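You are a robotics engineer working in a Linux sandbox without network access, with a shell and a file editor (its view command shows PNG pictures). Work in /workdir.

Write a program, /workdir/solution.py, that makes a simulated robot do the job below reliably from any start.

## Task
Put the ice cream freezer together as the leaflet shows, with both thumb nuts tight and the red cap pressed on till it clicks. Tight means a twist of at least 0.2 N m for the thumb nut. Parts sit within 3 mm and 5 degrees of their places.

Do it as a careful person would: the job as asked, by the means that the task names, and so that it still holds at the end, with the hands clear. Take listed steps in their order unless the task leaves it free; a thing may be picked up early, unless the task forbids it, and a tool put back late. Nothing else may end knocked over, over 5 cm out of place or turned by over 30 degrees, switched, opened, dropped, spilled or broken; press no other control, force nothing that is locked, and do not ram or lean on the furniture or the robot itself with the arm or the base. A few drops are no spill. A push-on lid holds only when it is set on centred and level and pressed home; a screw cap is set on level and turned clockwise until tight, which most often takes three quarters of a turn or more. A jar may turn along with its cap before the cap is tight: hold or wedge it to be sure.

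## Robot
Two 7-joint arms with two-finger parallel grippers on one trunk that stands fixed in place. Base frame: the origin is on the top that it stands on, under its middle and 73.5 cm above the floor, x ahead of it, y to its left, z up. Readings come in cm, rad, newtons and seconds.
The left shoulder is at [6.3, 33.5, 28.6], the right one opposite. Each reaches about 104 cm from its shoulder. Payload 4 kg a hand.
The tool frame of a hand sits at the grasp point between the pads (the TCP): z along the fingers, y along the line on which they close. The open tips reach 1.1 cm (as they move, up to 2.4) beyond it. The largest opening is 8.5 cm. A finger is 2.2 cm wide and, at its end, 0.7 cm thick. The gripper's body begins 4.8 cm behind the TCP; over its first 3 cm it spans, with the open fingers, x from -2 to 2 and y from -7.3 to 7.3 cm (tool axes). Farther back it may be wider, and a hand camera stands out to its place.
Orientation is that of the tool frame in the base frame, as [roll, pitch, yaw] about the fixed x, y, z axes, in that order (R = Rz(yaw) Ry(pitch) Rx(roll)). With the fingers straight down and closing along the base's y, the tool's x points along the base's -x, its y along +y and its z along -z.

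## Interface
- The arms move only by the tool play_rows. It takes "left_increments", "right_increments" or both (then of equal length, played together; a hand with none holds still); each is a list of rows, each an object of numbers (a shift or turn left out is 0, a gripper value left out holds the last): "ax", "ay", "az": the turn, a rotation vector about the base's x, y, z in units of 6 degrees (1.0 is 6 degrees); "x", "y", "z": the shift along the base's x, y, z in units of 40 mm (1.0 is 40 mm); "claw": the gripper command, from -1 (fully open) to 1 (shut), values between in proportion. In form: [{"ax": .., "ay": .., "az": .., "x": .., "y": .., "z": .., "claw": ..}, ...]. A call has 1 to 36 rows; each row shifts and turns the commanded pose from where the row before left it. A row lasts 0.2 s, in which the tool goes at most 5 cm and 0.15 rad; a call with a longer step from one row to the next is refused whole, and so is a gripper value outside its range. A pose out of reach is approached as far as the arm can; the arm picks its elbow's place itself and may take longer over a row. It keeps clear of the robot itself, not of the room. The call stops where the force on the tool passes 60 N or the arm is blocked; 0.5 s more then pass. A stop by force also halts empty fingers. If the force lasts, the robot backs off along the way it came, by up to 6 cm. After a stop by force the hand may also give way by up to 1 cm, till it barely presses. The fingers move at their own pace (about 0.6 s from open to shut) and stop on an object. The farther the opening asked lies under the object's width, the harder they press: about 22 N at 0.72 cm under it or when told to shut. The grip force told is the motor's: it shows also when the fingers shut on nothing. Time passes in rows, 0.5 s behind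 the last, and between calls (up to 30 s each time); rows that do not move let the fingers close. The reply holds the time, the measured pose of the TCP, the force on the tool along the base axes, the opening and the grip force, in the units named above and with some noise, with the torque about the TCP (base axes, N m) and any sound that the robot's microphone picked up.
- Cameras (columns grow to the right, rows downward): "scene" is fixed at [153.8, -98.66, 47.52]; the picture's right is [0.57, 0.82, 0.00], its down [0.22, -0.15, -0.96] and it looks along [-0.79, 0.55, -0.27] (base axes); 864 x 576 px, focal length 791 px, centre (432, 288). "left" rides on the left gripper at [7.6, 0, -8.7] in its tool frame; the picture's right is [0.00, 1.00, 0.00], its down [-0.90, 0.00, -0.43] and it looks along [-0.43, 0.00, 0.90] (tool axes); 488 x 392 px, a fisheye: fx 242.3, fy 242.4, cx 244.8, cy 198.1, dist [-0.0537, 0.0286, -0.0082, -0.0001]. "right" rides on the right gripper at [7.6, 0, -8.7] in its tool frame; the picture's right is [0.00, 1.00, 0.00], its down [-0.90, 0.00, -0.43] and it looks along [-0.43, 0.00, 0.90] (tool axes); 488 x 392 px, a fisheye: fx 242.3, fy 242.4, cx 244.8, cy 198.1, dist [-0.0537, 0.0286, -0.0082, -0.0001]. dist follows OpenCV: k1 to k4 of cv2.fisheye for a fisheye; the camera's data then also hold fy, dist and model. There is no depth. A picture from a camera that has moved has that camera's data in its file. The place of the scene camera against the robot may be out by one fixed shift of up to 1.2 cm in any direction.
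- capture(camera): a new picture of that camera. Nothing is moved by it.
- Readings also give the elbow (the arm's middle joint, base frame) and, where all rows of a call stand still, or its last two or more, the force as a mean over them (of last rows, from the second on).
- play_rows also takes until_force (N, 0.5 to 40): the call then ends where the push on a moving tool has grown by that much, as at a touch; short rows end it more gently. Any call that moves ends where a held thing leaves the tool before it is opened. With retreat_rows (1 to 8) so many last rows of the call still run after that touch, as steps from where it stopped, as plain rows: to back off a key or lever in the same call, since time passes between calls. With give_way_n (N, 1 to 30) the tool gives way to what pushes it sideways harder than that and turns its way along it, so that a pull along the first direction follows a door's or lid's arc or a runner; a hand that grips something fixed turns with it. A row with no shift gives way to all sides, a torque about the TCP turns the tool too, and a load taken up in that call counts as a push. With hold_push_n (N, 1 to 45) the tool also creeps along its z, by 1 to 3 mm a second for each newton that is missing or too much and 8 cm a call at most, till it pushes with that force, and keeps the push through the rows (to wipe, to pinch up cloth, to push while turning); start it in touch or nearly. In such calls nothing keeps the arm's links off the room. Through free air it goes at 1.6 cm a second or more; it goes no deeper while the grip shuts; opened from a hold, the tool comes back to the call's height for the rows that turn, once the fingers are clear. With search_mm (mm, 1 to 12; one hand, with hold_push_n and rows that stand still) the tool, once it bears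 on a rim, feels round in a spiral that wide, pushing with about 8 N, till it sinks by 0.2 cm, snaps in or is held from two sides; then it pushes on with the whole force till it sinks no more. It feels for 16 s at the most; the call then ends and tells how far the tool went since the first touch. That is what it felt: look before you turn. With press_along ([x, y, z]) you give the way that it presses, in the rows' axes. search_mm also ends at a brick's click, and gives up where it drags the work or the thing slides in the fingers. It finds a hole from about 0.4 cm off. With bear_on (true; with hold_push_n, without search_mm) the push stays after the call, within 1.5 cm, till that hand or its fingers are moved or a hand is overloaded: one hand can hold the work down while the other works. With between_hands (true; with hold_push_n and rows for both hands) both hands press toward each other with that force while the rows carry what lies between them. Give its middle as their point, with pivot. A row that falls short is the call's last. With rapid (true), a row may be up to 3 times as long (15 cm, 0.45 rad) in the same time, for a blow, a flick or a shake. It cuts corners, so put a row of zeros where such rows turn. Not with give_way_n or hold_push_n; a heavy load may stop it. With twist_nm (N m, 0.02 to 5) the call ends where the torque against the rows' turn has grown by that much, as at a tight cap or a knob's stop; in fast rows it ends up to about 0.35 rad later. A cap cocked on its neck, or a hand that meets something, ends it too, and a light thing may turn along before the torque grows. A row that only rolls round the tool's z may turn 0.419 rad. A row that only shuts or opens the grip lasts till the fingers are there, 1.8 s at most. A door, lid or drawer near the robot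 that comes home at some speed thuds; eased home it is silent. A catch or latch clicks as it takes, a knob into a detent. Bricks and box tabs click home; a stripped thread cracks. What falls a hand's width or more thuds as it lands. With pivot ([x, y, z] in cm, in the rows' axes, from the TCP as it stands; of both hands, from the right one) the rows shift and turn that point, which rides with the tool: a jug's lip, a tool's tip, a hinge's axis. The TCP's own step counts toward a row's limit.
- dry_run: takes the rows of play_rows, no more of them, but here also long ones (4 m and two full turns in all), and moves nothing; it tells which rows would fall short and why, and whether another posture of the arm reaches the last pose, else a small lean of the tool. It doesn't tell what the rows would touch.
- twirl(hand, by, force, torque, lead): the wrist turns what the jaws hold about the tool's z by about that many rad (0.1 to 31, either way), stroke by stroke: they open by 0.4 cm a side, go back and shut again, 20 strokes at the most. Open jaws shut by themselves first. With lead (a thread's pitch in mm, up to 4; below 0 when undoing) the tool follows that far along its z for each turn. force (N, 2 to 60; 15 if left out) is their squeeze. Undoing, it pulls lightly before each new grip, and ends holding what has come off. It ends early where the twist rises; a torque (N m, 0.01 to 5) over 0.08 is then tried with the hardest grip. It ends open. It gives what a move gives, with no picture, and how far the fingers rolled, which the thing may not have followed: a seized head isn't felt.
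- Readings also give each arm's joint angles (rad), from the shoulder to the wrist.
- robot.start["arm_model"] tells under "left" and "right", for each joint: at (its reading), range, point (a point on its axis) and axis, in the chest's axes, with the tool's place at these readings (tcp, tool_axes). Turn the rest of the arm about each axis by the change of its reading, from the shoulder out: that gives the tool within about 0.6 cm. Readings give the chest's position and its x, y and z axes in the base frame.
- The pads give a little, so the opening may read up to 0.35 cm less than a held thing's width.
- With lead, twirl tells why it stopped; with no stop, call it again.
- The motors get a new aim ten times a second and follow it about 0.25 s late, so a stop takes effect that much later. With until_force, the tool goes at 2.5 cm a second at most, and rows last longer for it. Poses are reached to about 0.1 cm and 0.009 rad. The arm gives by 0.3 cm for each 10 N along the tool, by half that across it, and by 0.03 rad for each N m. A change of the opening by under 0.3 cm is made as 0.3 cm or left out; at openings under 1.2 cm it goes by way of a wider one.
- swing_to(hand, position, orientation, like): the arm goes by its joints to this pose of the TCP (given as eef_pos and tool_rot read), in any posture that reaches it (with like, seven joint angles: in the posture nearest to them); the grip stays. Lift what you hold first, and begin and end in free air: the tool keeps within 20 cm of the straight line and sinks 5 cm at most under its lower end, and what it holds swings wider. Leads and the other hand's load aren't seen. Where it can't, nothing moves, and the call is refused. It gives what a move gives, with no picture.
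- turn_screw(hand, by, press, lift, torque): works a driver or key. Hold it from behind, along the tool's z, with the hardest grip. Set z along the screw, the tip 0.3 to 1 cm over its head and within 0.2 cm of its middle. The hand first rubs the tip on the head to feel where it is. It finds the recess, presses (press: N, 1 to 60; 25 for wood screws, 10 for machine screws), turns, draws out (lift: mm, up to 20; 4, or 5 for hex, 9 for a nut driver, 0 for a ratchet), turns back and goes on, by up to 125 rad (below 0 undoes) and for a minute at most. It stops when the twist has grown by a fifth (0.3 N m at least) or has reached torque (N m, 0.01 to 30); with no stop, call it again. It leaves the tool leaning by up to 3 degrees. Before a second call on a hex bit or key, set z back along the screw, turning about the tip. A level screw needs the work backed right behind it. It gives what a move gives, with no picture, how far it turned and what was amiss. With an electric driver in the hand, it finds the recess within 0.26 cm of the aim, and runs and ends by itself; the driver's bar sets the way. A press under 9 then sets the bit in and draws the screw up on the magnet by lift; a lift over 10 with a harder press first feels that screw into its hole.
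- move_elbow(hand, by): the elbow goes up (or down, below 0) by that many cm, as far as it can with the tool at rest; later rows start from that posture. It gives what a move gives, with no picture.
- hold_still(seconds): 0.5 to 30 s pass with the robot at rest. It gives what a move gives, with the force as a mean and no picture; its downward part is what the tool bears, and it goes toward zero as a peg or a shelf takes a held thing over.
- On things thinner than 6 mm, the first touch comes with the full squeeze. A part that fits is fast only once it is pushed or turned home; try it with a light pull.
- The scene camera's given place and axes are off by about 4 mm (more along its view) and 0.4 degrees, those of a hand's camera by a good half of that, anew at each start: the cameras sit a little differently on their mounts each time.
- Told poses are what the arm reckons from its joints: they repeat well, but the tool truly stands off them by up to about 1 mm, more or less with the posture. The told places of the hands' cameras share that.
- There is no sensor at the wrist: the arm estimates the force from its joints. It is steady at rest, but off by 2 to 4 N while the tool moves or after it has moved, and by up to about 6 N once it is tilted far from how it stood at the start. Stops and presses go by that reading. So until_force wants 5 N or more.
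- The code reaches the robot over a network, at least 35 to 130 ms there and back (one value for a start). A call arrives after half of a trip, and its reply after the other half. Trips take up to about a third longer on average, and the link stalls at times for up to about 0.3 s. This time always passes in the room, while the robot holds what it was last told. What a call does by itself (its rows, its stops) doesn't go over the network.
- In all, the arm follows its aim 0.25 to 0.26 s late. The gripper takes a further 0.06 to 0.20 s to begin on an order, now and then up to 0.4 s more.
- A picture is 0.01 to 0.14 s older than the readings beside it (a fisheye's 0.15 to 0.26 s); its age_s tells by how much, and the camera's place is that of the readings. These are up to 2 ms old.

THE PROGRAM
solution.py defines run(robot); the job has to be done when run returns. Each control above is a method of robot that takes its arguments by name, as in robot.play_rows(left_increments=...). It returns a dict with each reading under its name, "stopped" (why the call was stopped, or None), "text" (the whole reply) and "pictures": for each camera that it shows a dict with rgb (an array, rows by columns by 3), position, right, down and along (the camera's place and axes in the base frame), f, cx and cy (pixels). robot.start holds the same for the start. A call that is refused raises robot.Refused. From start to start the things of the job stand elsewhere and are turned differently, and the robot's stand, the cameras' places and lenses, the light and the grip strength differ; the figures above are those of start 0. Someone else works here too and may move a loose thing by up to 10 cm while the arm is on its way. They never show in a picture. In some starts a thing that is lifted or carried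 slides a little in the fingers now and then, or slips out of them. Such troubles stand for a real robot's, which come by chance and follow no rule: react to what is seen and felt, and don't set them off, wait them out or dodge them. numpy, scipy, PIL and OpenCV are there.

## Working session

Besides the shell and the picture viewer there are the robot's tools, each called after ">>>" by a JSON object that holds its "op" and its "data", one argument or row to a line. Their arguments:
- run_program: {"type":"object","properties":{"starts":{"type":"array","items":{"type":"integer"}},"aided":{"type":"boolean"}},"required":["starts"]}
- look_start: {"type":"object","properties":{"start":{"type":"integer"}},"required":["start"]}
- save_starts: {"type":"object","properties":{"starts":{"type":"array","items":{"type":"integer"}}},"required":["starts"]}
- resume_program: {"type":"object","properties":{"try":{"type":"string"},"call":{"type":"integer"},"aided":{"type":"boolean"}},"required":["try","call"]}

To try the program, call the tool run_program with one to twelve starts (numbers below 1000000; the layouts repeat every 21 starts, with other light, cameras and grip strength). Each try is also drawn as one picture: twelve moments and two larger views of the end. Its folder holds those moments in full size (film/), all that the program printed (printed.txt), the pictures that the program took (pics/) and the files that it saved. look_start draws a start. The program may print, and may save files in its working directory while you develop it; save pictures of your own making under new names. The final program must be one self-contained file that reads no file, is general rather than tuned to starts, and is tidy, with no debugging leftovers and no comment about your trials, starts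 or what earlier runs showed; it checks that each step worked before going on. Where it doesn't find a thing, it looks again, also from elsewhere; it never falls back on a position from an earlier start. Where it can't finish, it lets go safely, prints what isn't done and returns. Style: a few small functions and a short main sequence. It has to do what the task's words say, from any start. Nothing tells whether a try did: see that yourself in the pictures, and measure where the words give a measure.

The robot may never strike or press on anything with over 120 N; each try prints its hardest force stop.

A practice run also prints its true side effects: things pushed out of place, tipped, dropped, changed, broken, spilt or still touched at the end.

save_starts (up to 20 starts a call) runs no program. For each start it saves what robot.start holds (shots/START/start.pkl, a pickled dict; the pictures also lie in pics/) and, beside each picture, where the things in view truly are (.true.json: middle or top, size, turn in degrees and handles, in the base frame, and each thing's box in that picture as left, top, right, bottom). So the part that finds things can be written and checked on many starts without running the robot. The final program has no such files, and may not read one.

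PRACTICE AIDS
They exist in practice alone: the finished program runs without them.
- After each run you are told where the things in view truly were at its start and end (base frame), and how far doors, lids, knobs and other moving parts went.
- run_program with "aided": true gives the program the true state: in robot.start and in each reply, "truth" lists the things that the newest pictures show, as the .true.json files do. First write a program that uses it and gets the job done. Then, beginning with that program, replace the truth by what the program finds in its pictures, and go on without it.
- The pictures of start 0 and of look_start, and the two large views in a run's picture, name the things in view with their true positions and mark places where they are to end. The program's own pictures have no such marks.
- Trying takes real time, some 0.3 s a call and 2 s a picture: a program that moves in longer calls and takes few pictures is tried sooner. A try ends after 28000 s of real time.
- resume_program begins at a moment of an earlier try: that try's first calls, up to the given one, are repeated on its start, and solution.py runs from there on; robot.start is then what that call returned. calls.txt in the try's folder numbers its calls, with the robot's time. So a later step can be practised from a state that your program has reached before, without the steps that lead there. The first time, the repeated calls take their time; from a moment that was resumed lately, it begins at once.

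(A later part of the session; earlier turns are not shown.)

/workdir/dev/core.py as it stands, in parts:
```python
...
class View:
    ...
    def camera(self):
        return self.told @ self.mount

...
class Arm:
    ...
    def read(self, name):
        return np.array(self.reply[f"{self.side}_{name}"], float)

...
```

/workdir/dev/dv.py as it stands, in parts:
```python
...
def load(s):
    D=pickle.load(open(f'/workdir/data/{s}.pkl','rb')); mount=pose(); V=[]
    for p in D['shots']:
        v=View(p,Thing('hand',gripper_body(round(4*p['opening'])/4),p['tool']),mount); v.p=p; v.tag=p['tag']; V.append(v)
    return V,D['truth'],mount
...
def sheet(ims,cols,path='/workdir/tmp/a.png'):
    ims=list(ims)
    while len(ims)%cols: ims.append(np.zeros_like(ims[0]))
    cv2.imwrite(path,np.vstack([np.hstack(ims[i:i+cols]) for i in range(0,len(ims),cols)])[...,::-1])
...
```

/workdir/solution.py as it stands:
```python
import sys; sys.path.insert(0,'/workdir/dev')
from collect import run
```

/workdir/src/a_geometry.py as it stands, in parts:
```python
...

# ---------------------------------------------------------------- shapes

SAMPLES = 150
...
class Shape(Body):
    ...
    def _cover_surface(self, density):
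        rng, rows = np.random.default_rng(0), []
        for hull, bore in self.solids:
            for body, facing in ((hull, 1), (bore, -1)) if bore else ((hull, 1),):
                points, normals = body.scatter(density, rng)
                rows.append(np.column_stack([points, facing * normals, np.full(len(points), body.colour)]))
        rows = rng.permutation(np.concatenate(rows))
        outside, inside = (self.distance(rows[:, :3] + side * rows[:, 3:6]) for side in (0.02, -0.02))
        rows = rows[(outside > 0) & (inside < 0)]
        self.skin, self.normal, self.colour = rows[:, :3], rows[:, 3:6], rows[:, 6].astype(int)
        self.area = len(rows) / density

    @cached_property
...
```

```bash
cd /workdir; cat src/d_arm.py src/e_cell.py
```

```text
# ---------------------------------------------------------------- the arm

UPPER_ARM, FOREARM, HAND_LENGTH = 42.08, 31.43, 30.95
JOINT_MARGIN = np.array([0.1, 0.1, 0.1, 0.06, 0.1, 0.08, 0.2])


class Arm:
    """One arm: its readings, its kinematics and its plain moves."""

    def __init__(self, robot, side):
        self.robot, self.side, self.reply = robot, side, robot.start
        model = robot.start["arm_model"][side]
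        chest = pose(robot.start["chest position"], np.transpose(robot.start["chest axes"]))
        self.zero, self.limits = np.array(model["at"]), np.array(model["range"])
        self.pivots, self.axes = apply(chest, np.array(model["point"])), unit(model["axis"]) @ chest[:3, :3].T
        self.home = chest @ pose(model["tcp"], Rotation.from_matrix(np.transpose(model["tool_axes"])).as_matrix())
        self.shoulder = np.append(self.pivots[0, :2], self.pivots[1, 2])

    def read(self, name):
        return np.array(self.reply[f"{self.side}_{name}"], float)

    @property
    def tool(self):
        return pose(self.read("eef_pos"), Rotation.from_euler("xyz", self.read("tool_rot")).as_matrix())

    @property
    def opening(self):
        return float(self.read("grip_width"))

    def tool_at(self, joints):
        T = np.eye(4)
        for pivot, axis, angle in zip(self.pivots, self.axes, (joints - self.zero).T):
            T = T @ pose(pivot) @ turn(np.multiply.outer(angle, axis)) @ pose(-pivot)
        return T @ self.home

    def posture(self, tools):
        """The joint angles, with the elbow up, that reach tool poses."""
        x, y, z = np.moveaxis(tools[..., :3, 3] - HAND_LENGTH * tools[..., :3, 2] - self.shoulder, -1, 0)
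        out, pan = np.hypot(x, y), np.arctan2(y, x)
        elbow = np.arccos(np.clip((out ** 2 + z ** 2 - UPPER_ARM ** 2 - FOREARM ** 2) / (2 * UPPER_ARM * FOREARM), -1, 1))
        lift = np.arctan2(out, z) - np.arctan2(FOREARM * np.sin(elbow), UPPER_ARM + FOREARM * np.cos(elbow))
        M = turn(-np.multiply.outer(lift + elbow, Y)) @ turn(-np.multiply.outer(pan, Z)) @ tools
        side = np.where(M[..., 0, 2] < -0.5 * np.abs(M[..., 1, 2]), -1, 1)
        roll = -np.arctan2(side * M[..., 1, 2], side * M[..., 0, 2])
        spin = np.arctan2(side * M[..., 2, 1], side * M[..., 2, 0])
        return np.stack([pan, lift, 0 * pan, elbow, roll, side * tilt_of(M), spin], -1)

    def strain(self, tools):
        """How awkward tool poses are for the arm: 0 at ease, infinite out of reach."""
        joints = self.posture(tools)
        room = np.minimum(joints - self.limits[:, 0], self.limits[:, 1] - joints) - JOINT_MARGIN
        room[..., 3] = np.minimum(room[..., 3], joints[..., 3] - 0.3)
        locked_wrist = np.exp(-(joints[..., 5] / 0.3) ** 2)
        cost = np.exp(-np.abs(room) / 0.2).sum(-1) + 2 * locked_wrist + joints ** 2 @ [0.3, 0, 0, 0, 0.1, 0, 0.04]
        return np.where((room > 0).all(-1), cost, np.inf)

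    def call(self, control, **arguments):
        """Use one of the robot's controls; returns why it was stopped, or an empty text."""
        try:
            self.reply = getattr(self.robot, control)(**arguments)
        except self.robot.Refused as refusal:
            raise Trouble(f"{control} was refused: {refusal}") from refusal
        return self.reply["stopped"] or ""

    def play(self, rows, **options):
        for first in range(0, len(rows), 36):
            stopped = self.call("play_rows", **{f"{self.side}_increments": rows[first:first + 36]}, **options)
            if stopped:
                return stopped
        return ""

    def move(self, goal, stride=3.0, **options):
        """Go straight to a pose in rows of the given length; returns why it was stopped, if it was."""
        shift, spin = (goal - self.tool)[:3, 3], step_of(goal @ inverse(self.tool))[3:]
        count = int(max(np.linalg.norm(shift) / stride, np.linalg.norm(spin) / 0.1)) + 1
        values = np.concatenate([shift / 4, np.degrees(spin) / 6]) / count
        return self.play([dict(zip(("x", "y", "z", "ax", "ay", "az"), values.tolist()))] * count, **options)

    def shift(self, by, **options):
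        return self.move(pose(by) @ self.tool, **options)

    def swing(self, joints):
        goal = self.tool_at(joints)
        return self.call("swing_to", hand=self.side, position=goal[:3, 3].tolist(), like=joints.tolist(),
                         orientation=Rotation.from_matrix(goal[:3, :3]).as_euler("xyz").tolist())

    def grip(self, opening):
        self.play([{"claw": float(np.clip(1 - 2 * opening / FULL_OPENING, -1, 1))}])


# ---------------------------------------------------------------- moving among the things

DOWN = turn(np.pi * Y)
GUARD_N = 12.0


class Obstacles:
    """The table and the things on it, as they stand at one moment."""

    def __init__(self, board, things):
        cloud = np.concatenate([apply(thing.pose, thing.shape.cloud) for thing in things])
        self.cloud = cloud[np.unique((cloud / 0.4).round().astype(int) @ [1 << 20, 1 << 10, 1], return_index=True)[1]]
        self.to_board = None if board.pose is None else inverse(board.pose)

    def gap(self, body, T):
        """How far a body at a pose keeps from all of it, up to 5 cm."""
        corners, near = apply(T, body.corners), apply(inverse(T), self.cloud)
        near = near[((near > body.corners.min(0) - 5) & (near < body.corners.max(0) + 5)).all(1)]
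        gaps = [corners[:, 2], body.distance(near), LEAFLET_SIDE.distance(corners)]
        if self.to_board is not None:
            gaps.append(BOARD.distance(apply(self.to_board, corners)))
        return np.concatenate(gaps).min(initial=5)


class Mover:
    """Moves the arm so that the hand and what it holds keep clear of all that is known."""

    def __init__(self, arm, board, things):
        self.arm, self.board, self.things = arm, board, things
        self.fixed = [Thing("mast", MAST, pose()), Thing("pedestal", PEDESTAL, pose(arm.shoulder * [1, 1, 0]))]
        self.held, self.in_hand = None, None

    def standing(self, *others):
        """The things with a known place, but for the held one and those given."""
        return [thing for thing in self.things if thing.pose is not None and thing not in (self.held, *others)]

    def obstacles(self, *ignored):
        return Obstacles(self.board, self.standing(*ignored) + self.fixed)

    def hand(self, opening=None):
        return hand_body(round(4 * (self.arm.opening if opening is None else opening)) / 4)

    def load(self):
        """The hand and what it holds, each with its pose in the tool frame."""
        return [(self.hand(), pose())] + ([(self.held.shape, self.in_hand)] if self.held else [])

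    def headroom(self, tools):
        """How far the hand and its load stay above the tallest thing."""
        tallest = max([20] + [apply(thing.pose, thing.shape.corners)[:, 2].max() for thing in self.standing()])
        return np.min([apply(tools @ mount, body.corners)[..., 2].min(-1) for body, mount in self.load()], 0) - tallest

    def is_free(self, path, obstacles):
        """Whether the hand and its load keep 2.5 cm clear along a path, or as much as at its ends."""
        for body, mount in self.load():
            least = min(2.5, *(obstacles.gap(body, tool @ mount) for tool in path[[0, -1]])) - 0.2
            if any(obstacles.gap(body, tool @ mount) < least for tool in path[1:-1]):
                return False
        return True

    def is_straight(self, start, goal, obstacles):
        """Whether the arm can go straight from one pose to another."""
        path = line(start, goal, 4 + int(np.linalg.norm((goal - start)[:3, 3]) / 2))
        smooth = np.abs(np.diff(self.arm.posture(path), axis=0)).max() < 0.7
        return smooth and np.isfinite(self.arm.strain(path[1:-1])).all() and self.is_free(path, obstacles)

    def way_up(self, tool, headroom, obstacles):
        """A pose above everything that lies straight from the given one, or None."""
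        rise, inward = headroom - self.headroom(tool), unit((self.arm.shoulder - tool[:3, 3]) * [1, 1, 0])
        if rise < 0.2:
            return tool
        for aside in (0, 7, -7, 14, -14, 21, 28):
            high = pose(rise * Z + aside * inward) @ tool
            if np.isfinite(self.arm.strain(high)) and self.is_straight(tool, high, obstacles):
                return high
        return None

    def swings(self, begin, end, obstacles):
        """Postures that lead from one to another above everything, with the arm folded if need be."""
        folds = [[np.array([ends[0], -0.3, 0, 1.6, 0, 1.84, spin]) for ends in (begin, end)]
                 for spin in ((begin[6] + end[6]) / 2, 0, 1.5, -1.5, 2.7, -2.7)]
        for stops in ([begin, *detour, end] for detour in [[], *folds]):
            path = self.arm.tool_at(np.concatenate([np.linspace(a, b, 20) for a, b in zip(stops, stops[1:])]))
            if self.headroom(path).min() > 2 and self.is_free(path, obstacles):
                return stops[1:]
        return None

    def route(self, goal):
        """The legs of a way to a pose, straight if it is near, else up, over and down; or None."""
        start, joints, obstacles = self.arm.tool, self.arm.read("joint angles"), self.obstacles()
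        if np.abs(self.arm.posture(goal) - joints).max() < 1 and self.is_straight(start, goal, obstacles):
            return [goal]
        for headroom in (3, 8):
            first, second = (self.way_up(tool, headroom, obstacles) for tool in (start, goal))
            if first is not None and second is not None:
                begin = joints + self.arm.posture(first) - self.arm.posture(start)
                if stops := self.swings(begin, self.arm.posture(second), obstacles):
                    return [first, *stops, goal]
        return None

    def check(self, stopped):
        if self.held and self.arm.opening < 0.15 or "left the tool" in stopped:
            self.held = None
            raise Trouble("it slipped out of the fingers")
        if stopped:
            raise Trouble(f"the arm was stopped: {stopped}")

    def glide(self, goal):
        """A straight move; down among the things it is slow and ends at any touch."""
        way = (goal - self.arm.tool)[:3, 3]
        careful = way[2] < -0.3 * np.linalg.norm(way) and self.headroom(goal) < 2
        self.check(self.arm.move(goal, stride=2.0, **({"until_force": GUARD_N} if careful else {})))

    def follow(self, legs):
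        if legs is None:
            raise Trouble("there is no free way for the arm")
        for leg in legs:
            if leg.ndim == 1:
                self.check(self.arm.swing(leg))
            else:
                self.glide(leg)

    def travel(self, goal):
        self.follow(self.route(goal))

    def viewpoints(self, target, distance, eyes, spin):
        """Tool poses that aim the camera at a point, the best first."""
        leans = [0 * Z] + [lean * turn(a * Z)[:3, 0] for lean in (0.35, 0.7) for a in around(6)]
        axes = np.array([turn(lean) @ turn(yaw * Z) @ DOWN for lean in leans for yaw in around(8)])[:, None, None, :3, :3]
        gazes = unit(list(product((0, -0.2, -0.45), (-0.4, 0, 0.4), [1])))[:, None]
        ranges = distance * np.array([1, 1.3, 1.7])
        sights = (axes @ gazes[..., None])[..., 0]
        tools = pose(target - ranges[:, None] * sights - axes @ CAMERA, axes)
        joints = self.arm.posture(tools)
        cost = (self.arm.strain(tools) + tilt_of(tools @ DOWN) + 3 * ranges / distance + np.abs(gazes[..., 1])
                + 8 * np.maximum(sights[..., 2] + 0.75, 0) + 0.7 * np.abs(joints - self.arm.read("joint angles")).max(-1))
        for eye in eyes:
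            cost = cost + 4 * np.exp(8 * (sights @ unit(target - eye) - 1))
        if spin is not None:
            cost = cost + 3 * np.abs(joints[..., 6] - spin)
        return tools.reshape(-1, 4, 4)[np.argsort(cost, axis=None)[:np.isfinite(cost).sum()]]

    def face(self, target, distance, eyes, subject=None, spin=None):
        """Go where the camera sees a point, and not from the places it was seen from before."""
        tools, obstacles = self.viewpoints(target, distance, eyes, spin), self.obstacles()
        if subject is None:
            tools = tools[self.headroom(tools) > 3]
        others = self.standing(subject) + self.fixed if subject else []
        usable = (tool for tool in tools if obstacles.gap(self.hand(), tool) > 3.5
                  and not any(other.hides(target[None], apply(tool, CAMERA[None])).any() for other in others))
        self.follow(next(filter(None, map(self.route, islice(usable, 20))), None))
```

```bash
cd /workdir; cat dev/collect.py dev/dv.py tools/t3.py tools/build.py
```

```text
from core import *
import pickle,time
SH={'pine':TUB,'cream can':CAN,'dasher':DASHER,'can lid':LID,'top b':BRIDGE,'freezer crank':CRANK,'thumb':NUT,'crank cap':CAP,'blue':BOARD}
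def from_truth(t):
    for k,s in SH.items():
        if t['name'].startswith(k):
            R=turn(np.radians(t['yaw'])*Z)
            if t['tilt']>60: R=R@turn(np.radians(t['tilt'])*X)
            return Thing(t['name'],s,pose(t['centre'])@R@pose(-s.middle))
def run(robot):
    arm=Arm(robot,'right'); left=Arm(robot,'left'); shots=[]; t0=time.time()
    arm.call('hold_still',seconds=0.5)
    left.move(pose([0,0,46-left.tool[2,3]])@left.tool); left.move(pose([40,24,46],left.tool[:3,:3]))
    tr=robot.capture(camera='scene')['truth']; alltruth={(t['name'],tuple(t['centre'])):t for t in tr+robot.start['truth'] if 'size' in t}
    board=Thing('board',BOARD); m=Mover(arm,board,[])
    def snap(tag):
        arm.call('hold_still',seconds=0.5); r=robot.capture(camera='right'); p=dict(r['pictures']['right'])
        p.update(tag=tag,tool=arm.tool,opening=arm.opening,truth=r['truth'],q=arm.read('joint angles')); shots.append(p)
        for t in r['truth']:
            if 'size' in t and not any(n==t['name'] and np.linalg.norm(np.subtract(c,t['centre']))<0.5 for n,c in alltruth): alltruth[t['name'],tuple(t['centre'])]=t
        print(tag,arm.tool[:3,3].round(1),arm.read('joint angles').round(1),arm.reply['time_s'],round(time.time()-t0),file=open('log.txt','a'))
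        return p['position']
    def views(tag,target,dist,n,subject=None,spins=None):
        eyes=[]
        for i in range(n):
            try:
                m.face(np.array(target,float),dist,eyes,subject,spins[i] if spins else None); eyes.append(snap(tag))
            except Trouble as e: print(tag,e)
    for x in (85,58,31,4): views('survey',(x,-22,0),38,2)
    things=[t for t in map(from_truth,alltruth.values()) if t]
    board.pose=[t for t in things if t.shape is BOARD][0].pose; m.things=[t for t in things if t.shape is not BOARD]
    for t in m.things:
        if t.shape is TUB: views(t.name,t.centre,28,4,t,(-2.3,-0.8,0.8,2.3))
        else: views(t.name,t.centre,17+t.shape.radius,3,t)
    pickle.dump(dict(shots=shots,truth=list(alltruth.values())),open('data.pkl','wb'))
    print('done',len(shots),arm.reply['time_s'],round(time.time()-t0))
from core import *
from collect import from_truth
import pickle,glob,time
np.set_printoptions(precision=2,suppress=True,linewidth=170)
def load(s):
    D=pickle.load(open(f'/workdir/data/{s}.pkl','rb')); mount=pose(); V=[]
    for p in D['shots']:
        v=View(p,Thing('hand',gripper_body(round(4*p['opening'])/4),p['tool']),mount); v.p=p; v.tag=p['tag']; V.append(v)
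    return V,D['truth'],mount
def draw(v,pairs,centre,half,out=300,others=()):
    c=v.project(np.asarray(centre,float)[None])[0]; sc=out/(2*half)
    M=np.array([[sc,0,out/2-sc*c[0]],[0,sc,out/2-sc*c[1]]])
    im=cv2.warpAffine(v.p['rgb'],M,(out,out),flags=cv2.INTER_CUBIC)
    for sh,T in pairs:
        i,w=outline(sh,T,v,others)
        for (x,y),s in zip(v.project(sh.edge[i],T)*sc+M[:,2],w):
            if abs(x)<5000 and abs(y)<5000: cv2.circle(im,(int(round(x)),int(round(y))),1 if sc>7 else 0,(255,0,255) if s==1 else (0,255,255),-1)
    return im
def fitpic(v,sh,T,out=240,others=(),text=''):
    c=apply(T,sh.middle[None])[0]; im=draw(v,[(sh,T)],c,1.25*sh.radius*242/np.linalg.norm(c-v.eye)+3,out,others)
    cv2.putText(im,text,(3,12),0,0.4,(255,255,0),1); return im
def sheet(ims,cols,path='/workdir/tmp/a.png'):
    ims=list(ims)
    while len(ims)%cols: ims.append(np.zeros_like(ims[0]))
    cv2.imwrite(path,np.vstack([np.hstack(ims[i:i+cols]) for i in range(0,len(ims),cols)])[...,::-1])
STARTS=sorted(int(f.split('/')[-1][:-4]) for f in glob.glob('/workdir/data/*.pkl'))
import sys; sys.path.insert(0,'/workdir/dev')
from dv import *
ORDER=[('tub',TUB,0),('top b',BRIDGE,.5),('cream',CAN,.5),('can lid',LID,.5),('dasher',DASHER,.7),('freezer crank',CRANK,.6),('crank cap',CAP,.5),('thumb',NUT,.5),('thumb',NUT,.5)]
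ims=[]
for s in (map(int,sys.argv[1:]) if len(sys.argv)>1 else STARTS):
    V,tr,mount=load(s); SV=[v for v in V if v.tag=='survey']
    fixed=[Thing('',MAST,pose()),Thing('',PEDESTAL,pose([6,-33,0]))]; known=list(fixed); board=Thing('board',BOARD); out=[]
    for n,sh,tum in [('blue',BOARD,0)]+ORDER:
        t0=time.time()
        (T,q),m=Search(sh,SV,known,board).best((-15,-45,0),(102,2,min(3+2*sh.radius,14) if sh is not BOARD else 2),tum>0)
        if sh is TUB: T,q=refine(TUB,T,[v for v in V if v.tag=='survey' or 'tub' in v.tag],known,[1,1,1,.001,.001,.1],(8,6,4,3,2,2,1.5,1.5),True)
        x=Thing(n,sh,T); t=min([t for t in tr if n in t['name']],key=lambda t:np.linalg.norm(x.centre-t['centre']))
        if sh is BOARD: board=x
        else: known.append(x)
        e=np.linalg.norm(x.centre-t['centre']); dt=np.degrees(tilt_of(T))-t['tilt']
        out.append(f"{n[-5:]} {q:.2f}/{m:.2f}"+(f" !!{e:.1f},{dt:.0f}" if e>0.5 or abs(dt)>12 else '')+f" {time.time()-t0:.0f}s")
        if e>0.5 or abs(dt)>12:
            for v in sorted(SV,key=lambda v:np.linalg.norm(v.eye-x.centre))[:2]: ims.append(fitpic(v,sh,T,200,text=f'{s} {n}'))
    print(s,' | '.join(out),flush=True)
if ims: sheet(ims[:48],8)
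import glob,sys
src=''.join(open(f).read() for f in sorted(glob.glob('/workdir/src/[a-z]_*.py')))
open('/workdir/dev/core.py','w').write(src.rstrip('\n')+'\n')
if len(sys.argv)>1: open('/workdir/solution.py','w').write(src.rstrip('\n')+'\n')
print(src.count('\n'),'lines')
```

View /workdir/start0/pics/000_scene.png

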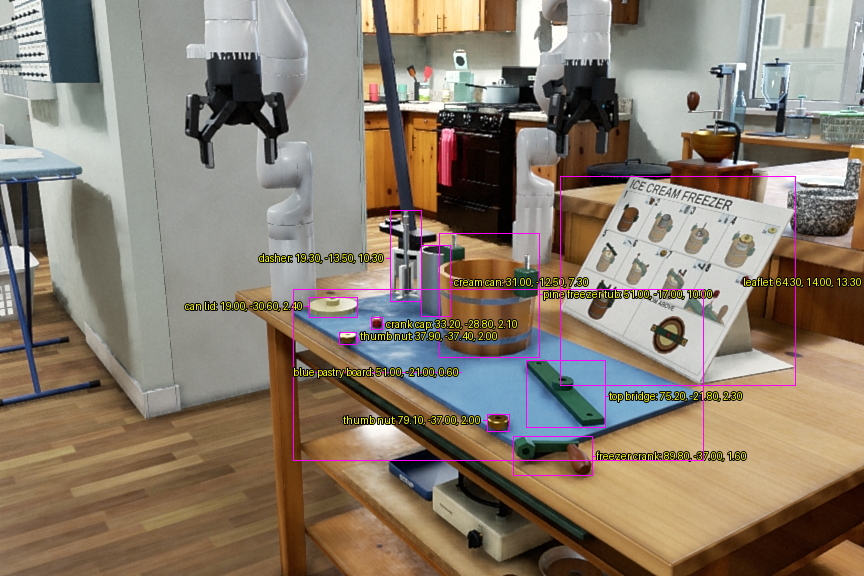

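```bash
cd /workdir; cat > tools/v1.py <<'E'
import sys; sys.path.insert(0,'/workdir/dev')
from dv import *
s=int(sys.argv[1]); V,tr,m=load(s)
sheet([v.p['rgb'] for v in V if v.tag=='survey'],4)
for t in tr: print(t['name'],t['centre'],t['yaw'],t['tilt'])
for v in V[:8]: print(v.eye, v.camera[:3,2])
E
python tools/v1.py 3
```

```text
pine freezer tub [48.6, -24.1, 10.0] 83.0 0
cream can [32.2, -10.1, 7.3] -3.0 0
dasher [1.5, -22.3, 2.0] -93.0 100
can lid [22.0, -31.3, 2.4] 0.0 0
top bridge [74.8, -18.5, 2.3] -143.0 0
freezer crank [64.9, -34.3, 4.1] -132.0 0
thumb nut [81.5, -38.6, 1.1] -46.0 27
thumb nut [90.3, -33.1, 0.8] -143.0 0
crank cap [32.6, -27.4, 2.1] -179.0 0
hand coffee mill [43.0, 52.0, 26.5] -90.0 0
leaflet [78.0, 14.4, 13.3] -8.0 0
blue pastry board [51.0, -21.0, 0.6] 0.0 0
pot grate [51.0, -11.5, -27.0] 0.0 0
[ 73.6  -28.44  35.63] [ 0.26  0.58 -0.77]
[ 74.67 -43.89  29.29] [ 0.72  0.55 -0.42]
[ 57.84 -22.02  37.92] [-0.3   0.31 -0.9 ]
[ 44.23 -40.38  30.19] [-0.    0.72 -0.7 ]
[ 41.97 -33.03  34.57] [-0.3   0.31 -0.9 ]
[36.15 -4.32 33.08] [-0.3  -0.6  -0.74]
[ 19.98 -10.64  32.55] [-0.55 -0.44 -0.71]
[ 30.78 -43.52  35.57] [-0.56  0.44 -0.7 ]
```

View /workdir/tmp/a.png

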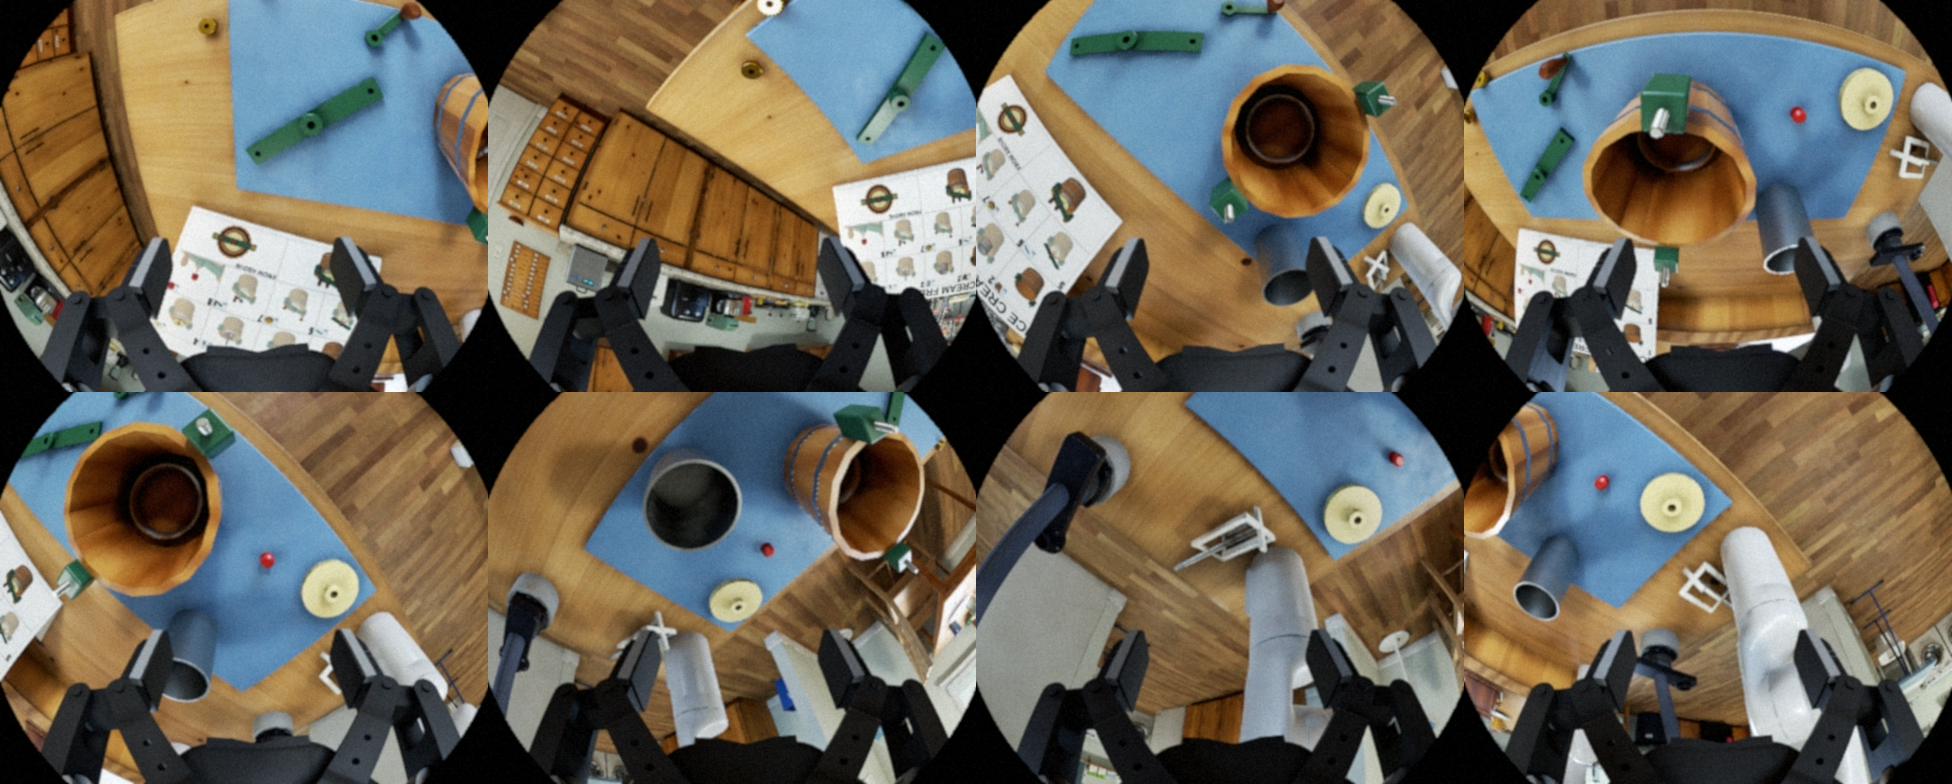

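```bash
cd /workdir; python - <<'E'
import re
p='src/a_geometry.py'; s=open(p).read()
s=s.replace('''        rows = rows[(outside > 0) & (inside < 0)]
        self.skin, self.normal, self.colour = rows[:, :3], rows[:, 3:6], rows[:, 6].astype(int)
''','''        rows = rows[(outside > 0) & (inside < 0)]
        rows = rows[spread_out(rows[:, :6] * [1, 1, 1, *[0.3] * 3], SAMPLES)]
        self.skin, self.normal, self.colour = rows[:, :3], rows[:, 3:6], rows[:, 6].astype(int)
''')
s=s.replace('''# ---------------------------------------------------------------- shapes
''','''def spread_out(points, count):
    """An order of points in which each of the first ones lies as far as can be from those before it."""
    first, gaps = [], np.full(len(points), np.inf)
    for _ in range(count):
        first.append(gaps.argmax())
        gaps = np.minimum(gaps, np.linalg.norm(points - points[first[-1]], axis=1))
    return np.concatenate([first, np.flatnonzero(gaps)])


# ---------------------------------------------------------------- shapes
''')
open(p,'w').write(s)
E
python tools/build.py; cat tools/t2.py | head -40; python tools/t3.py 0 3 6
```

```text
765 lines
import sys; sys.path.insert(0,'/workdir/dev')
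from dv import *
GT={}; samples={c:[] for c in range(11)}; rng=np.random.default_rng(0)
for s in STARTS:
    V,tr,mount=load(s); th=[(t,from_truth(t)) for t in tr]; th=[(t,x) for t,x in th if x]
    tub=[x for t,x in th if x.shape is TUB][0]; board=[x for t,x in th if x.shape is BOARD][0]; oth=[x for t,x in th if x.shape not in (BOARD,)]
    T,q=refine(TUB,tub.pose,[v for v in V if v.tag=='survey' or 'tub' in v.tag],[o for o in oth if o is not tub],[.2,.2,.2,.001,.001,.02],(8,6,5,4,3,2,2,1.5,1.5),True)
    print(s,step_of(mount)*[1,1,1,57,57,57],round(q,2)); GT[s]=mount.copy()
    big=[Thing('',Shape(rod(0,x.shape.radius+0.5,-x.shape.radius,x.shape.radius,sides=8)),pose(x.centre)) if t['tilt']>0 else x for t,x in th if x is not board]
    fixed=[Thing('',MAST,pose()),Thing('',PEDESTAL,pose([6,-33,0]))]
    for v in V:
        def take(P,col,hid):
            uv=v.project(P); ok=v.shows(uv)
            for o in hid+[v.hand]+fixed: ok&=~o.hides(P,v.eye)
            px=v.image[uv[ok,1].round().astype(int),uv[ok,0].round().astype(int)]
            for c in np.unique(col[ok]): samples[c].append(px[col[ok]==c])
        for (t,x),bx in zip([(t,x) for t,x in th if x is not board],big):
            if t['tilt']>0 or np.linalg.norm(x.centre-v.eye)>50: continue
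            if sum(t2['name']==t['name'] for t2,_ in th)>(2 if x.shape is NUT else 1): continue
            sh=x.shape; eye=apply(inverse(x.pose),v.eye[None])[0]; c=(sh.normal*unit(eye-sh.skin)).sum(1)
            i=np.flatnonzero(rng.random(len(c))<c*min(1,300/len(c))); P=apply(x.pose,sh.skin[i]+0.05*sh.normal[i])
            take(P,sh.colour[i],big)
        P=apply(board.pose,np.column_stack([rng.uniform(-35,35,150),rng.uniform(-16,16,150),np.full(150,1.25)])); P=P[np.linalg.norm(P-v.eye,axis=1)<55]; take(P,np.full(len(P),BLUE),big)
        P=np.column_stack([rng.uniform(-14,100,600),rng.uniform(-40,-1,600),np.full(600,0.05)]); P=P[(BOARD.distance(apply(inverse(board.pose),P))>0.5)&(np.linalg.norm(P-v.eye,axis=1)<55)]; take(P,np.full(len(P),WOOD),big+[board])
S={c:np.concatenate(v) for c,v in samples.items()}; pickle.dump((S,GT),open('/workdir/tmp/colours.pkl','wb'))
ims=[]
for c,p in S.items():
    print(c,len(p),np.median(p,0)); p=p[rng.choice(len(p),2500)]; p=p[np.argsort(p.sum(1))].reshape(50,50,3)
    p=np.take_along_axis(p,np.argsort(p[...,0]-p[...,2],1)[...,None],1)
    ims.append(cv2.resize(p.astype(np.uint8),None,fx=5,fy=5,interpolation=cv2.INTER_NEAREST))
sheet(ims,6)
0 blue 0.60/0.68 1s | tub 0.27/0.17 !!1.5,0 1s | top b 0.78/0.70 1s | cream 0.22/0.10 !!29.3,116 1s | n lid 0.81/0.49 1s | asher 0.15/0.20 !!60.7,173 1s | crank 0.13/0.10 !!38.7,65 1s | k cap 0.74/0.22 1s | thumb 0.54/0.45 1s | thumb 0.29/0.08 !!0.7,121 1s
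3 blue 0.12/0.41 !!3.4,0 1s | tub 0.53/0.26 1s | top b 0.66/0.61 1s | cream 0.45/0.25 1s | n lid 0.72/0.61 1s | asher 0.18/0.37 !!72.7,-25 1s | crank nan/0.00 !!17.6,2 1s | k cap 0.44/0.22 !!0.4,27 1s | thumb 0.47/0.23 !!0.8,148 1s | thumb 0.00/0.00 !!77.7,-8 1s
6 blue 0.61/0.68 1s | tub 0.18/0.20 !!2.2,0 1s | top b 0.60/0.72 1s | cream 0.31/0.17 1s | n lid 0.55/0.23 1s | asher 0.16/0.45 !!45.2,139 1s | crank 0.21/0.25 !!54.7,57 1s | k cap 0.50/0.22 !!0.1,15 1s | thumb 0.44/0.28 !!0.4,56 1s | thumb 0.37/0.26 1s/workdir/dev/core.py:513: RuntimeWarning: invalid value encountered in divide
  fill = self.merit(np.array([T for T, _ in fits])) / merits.max()
```

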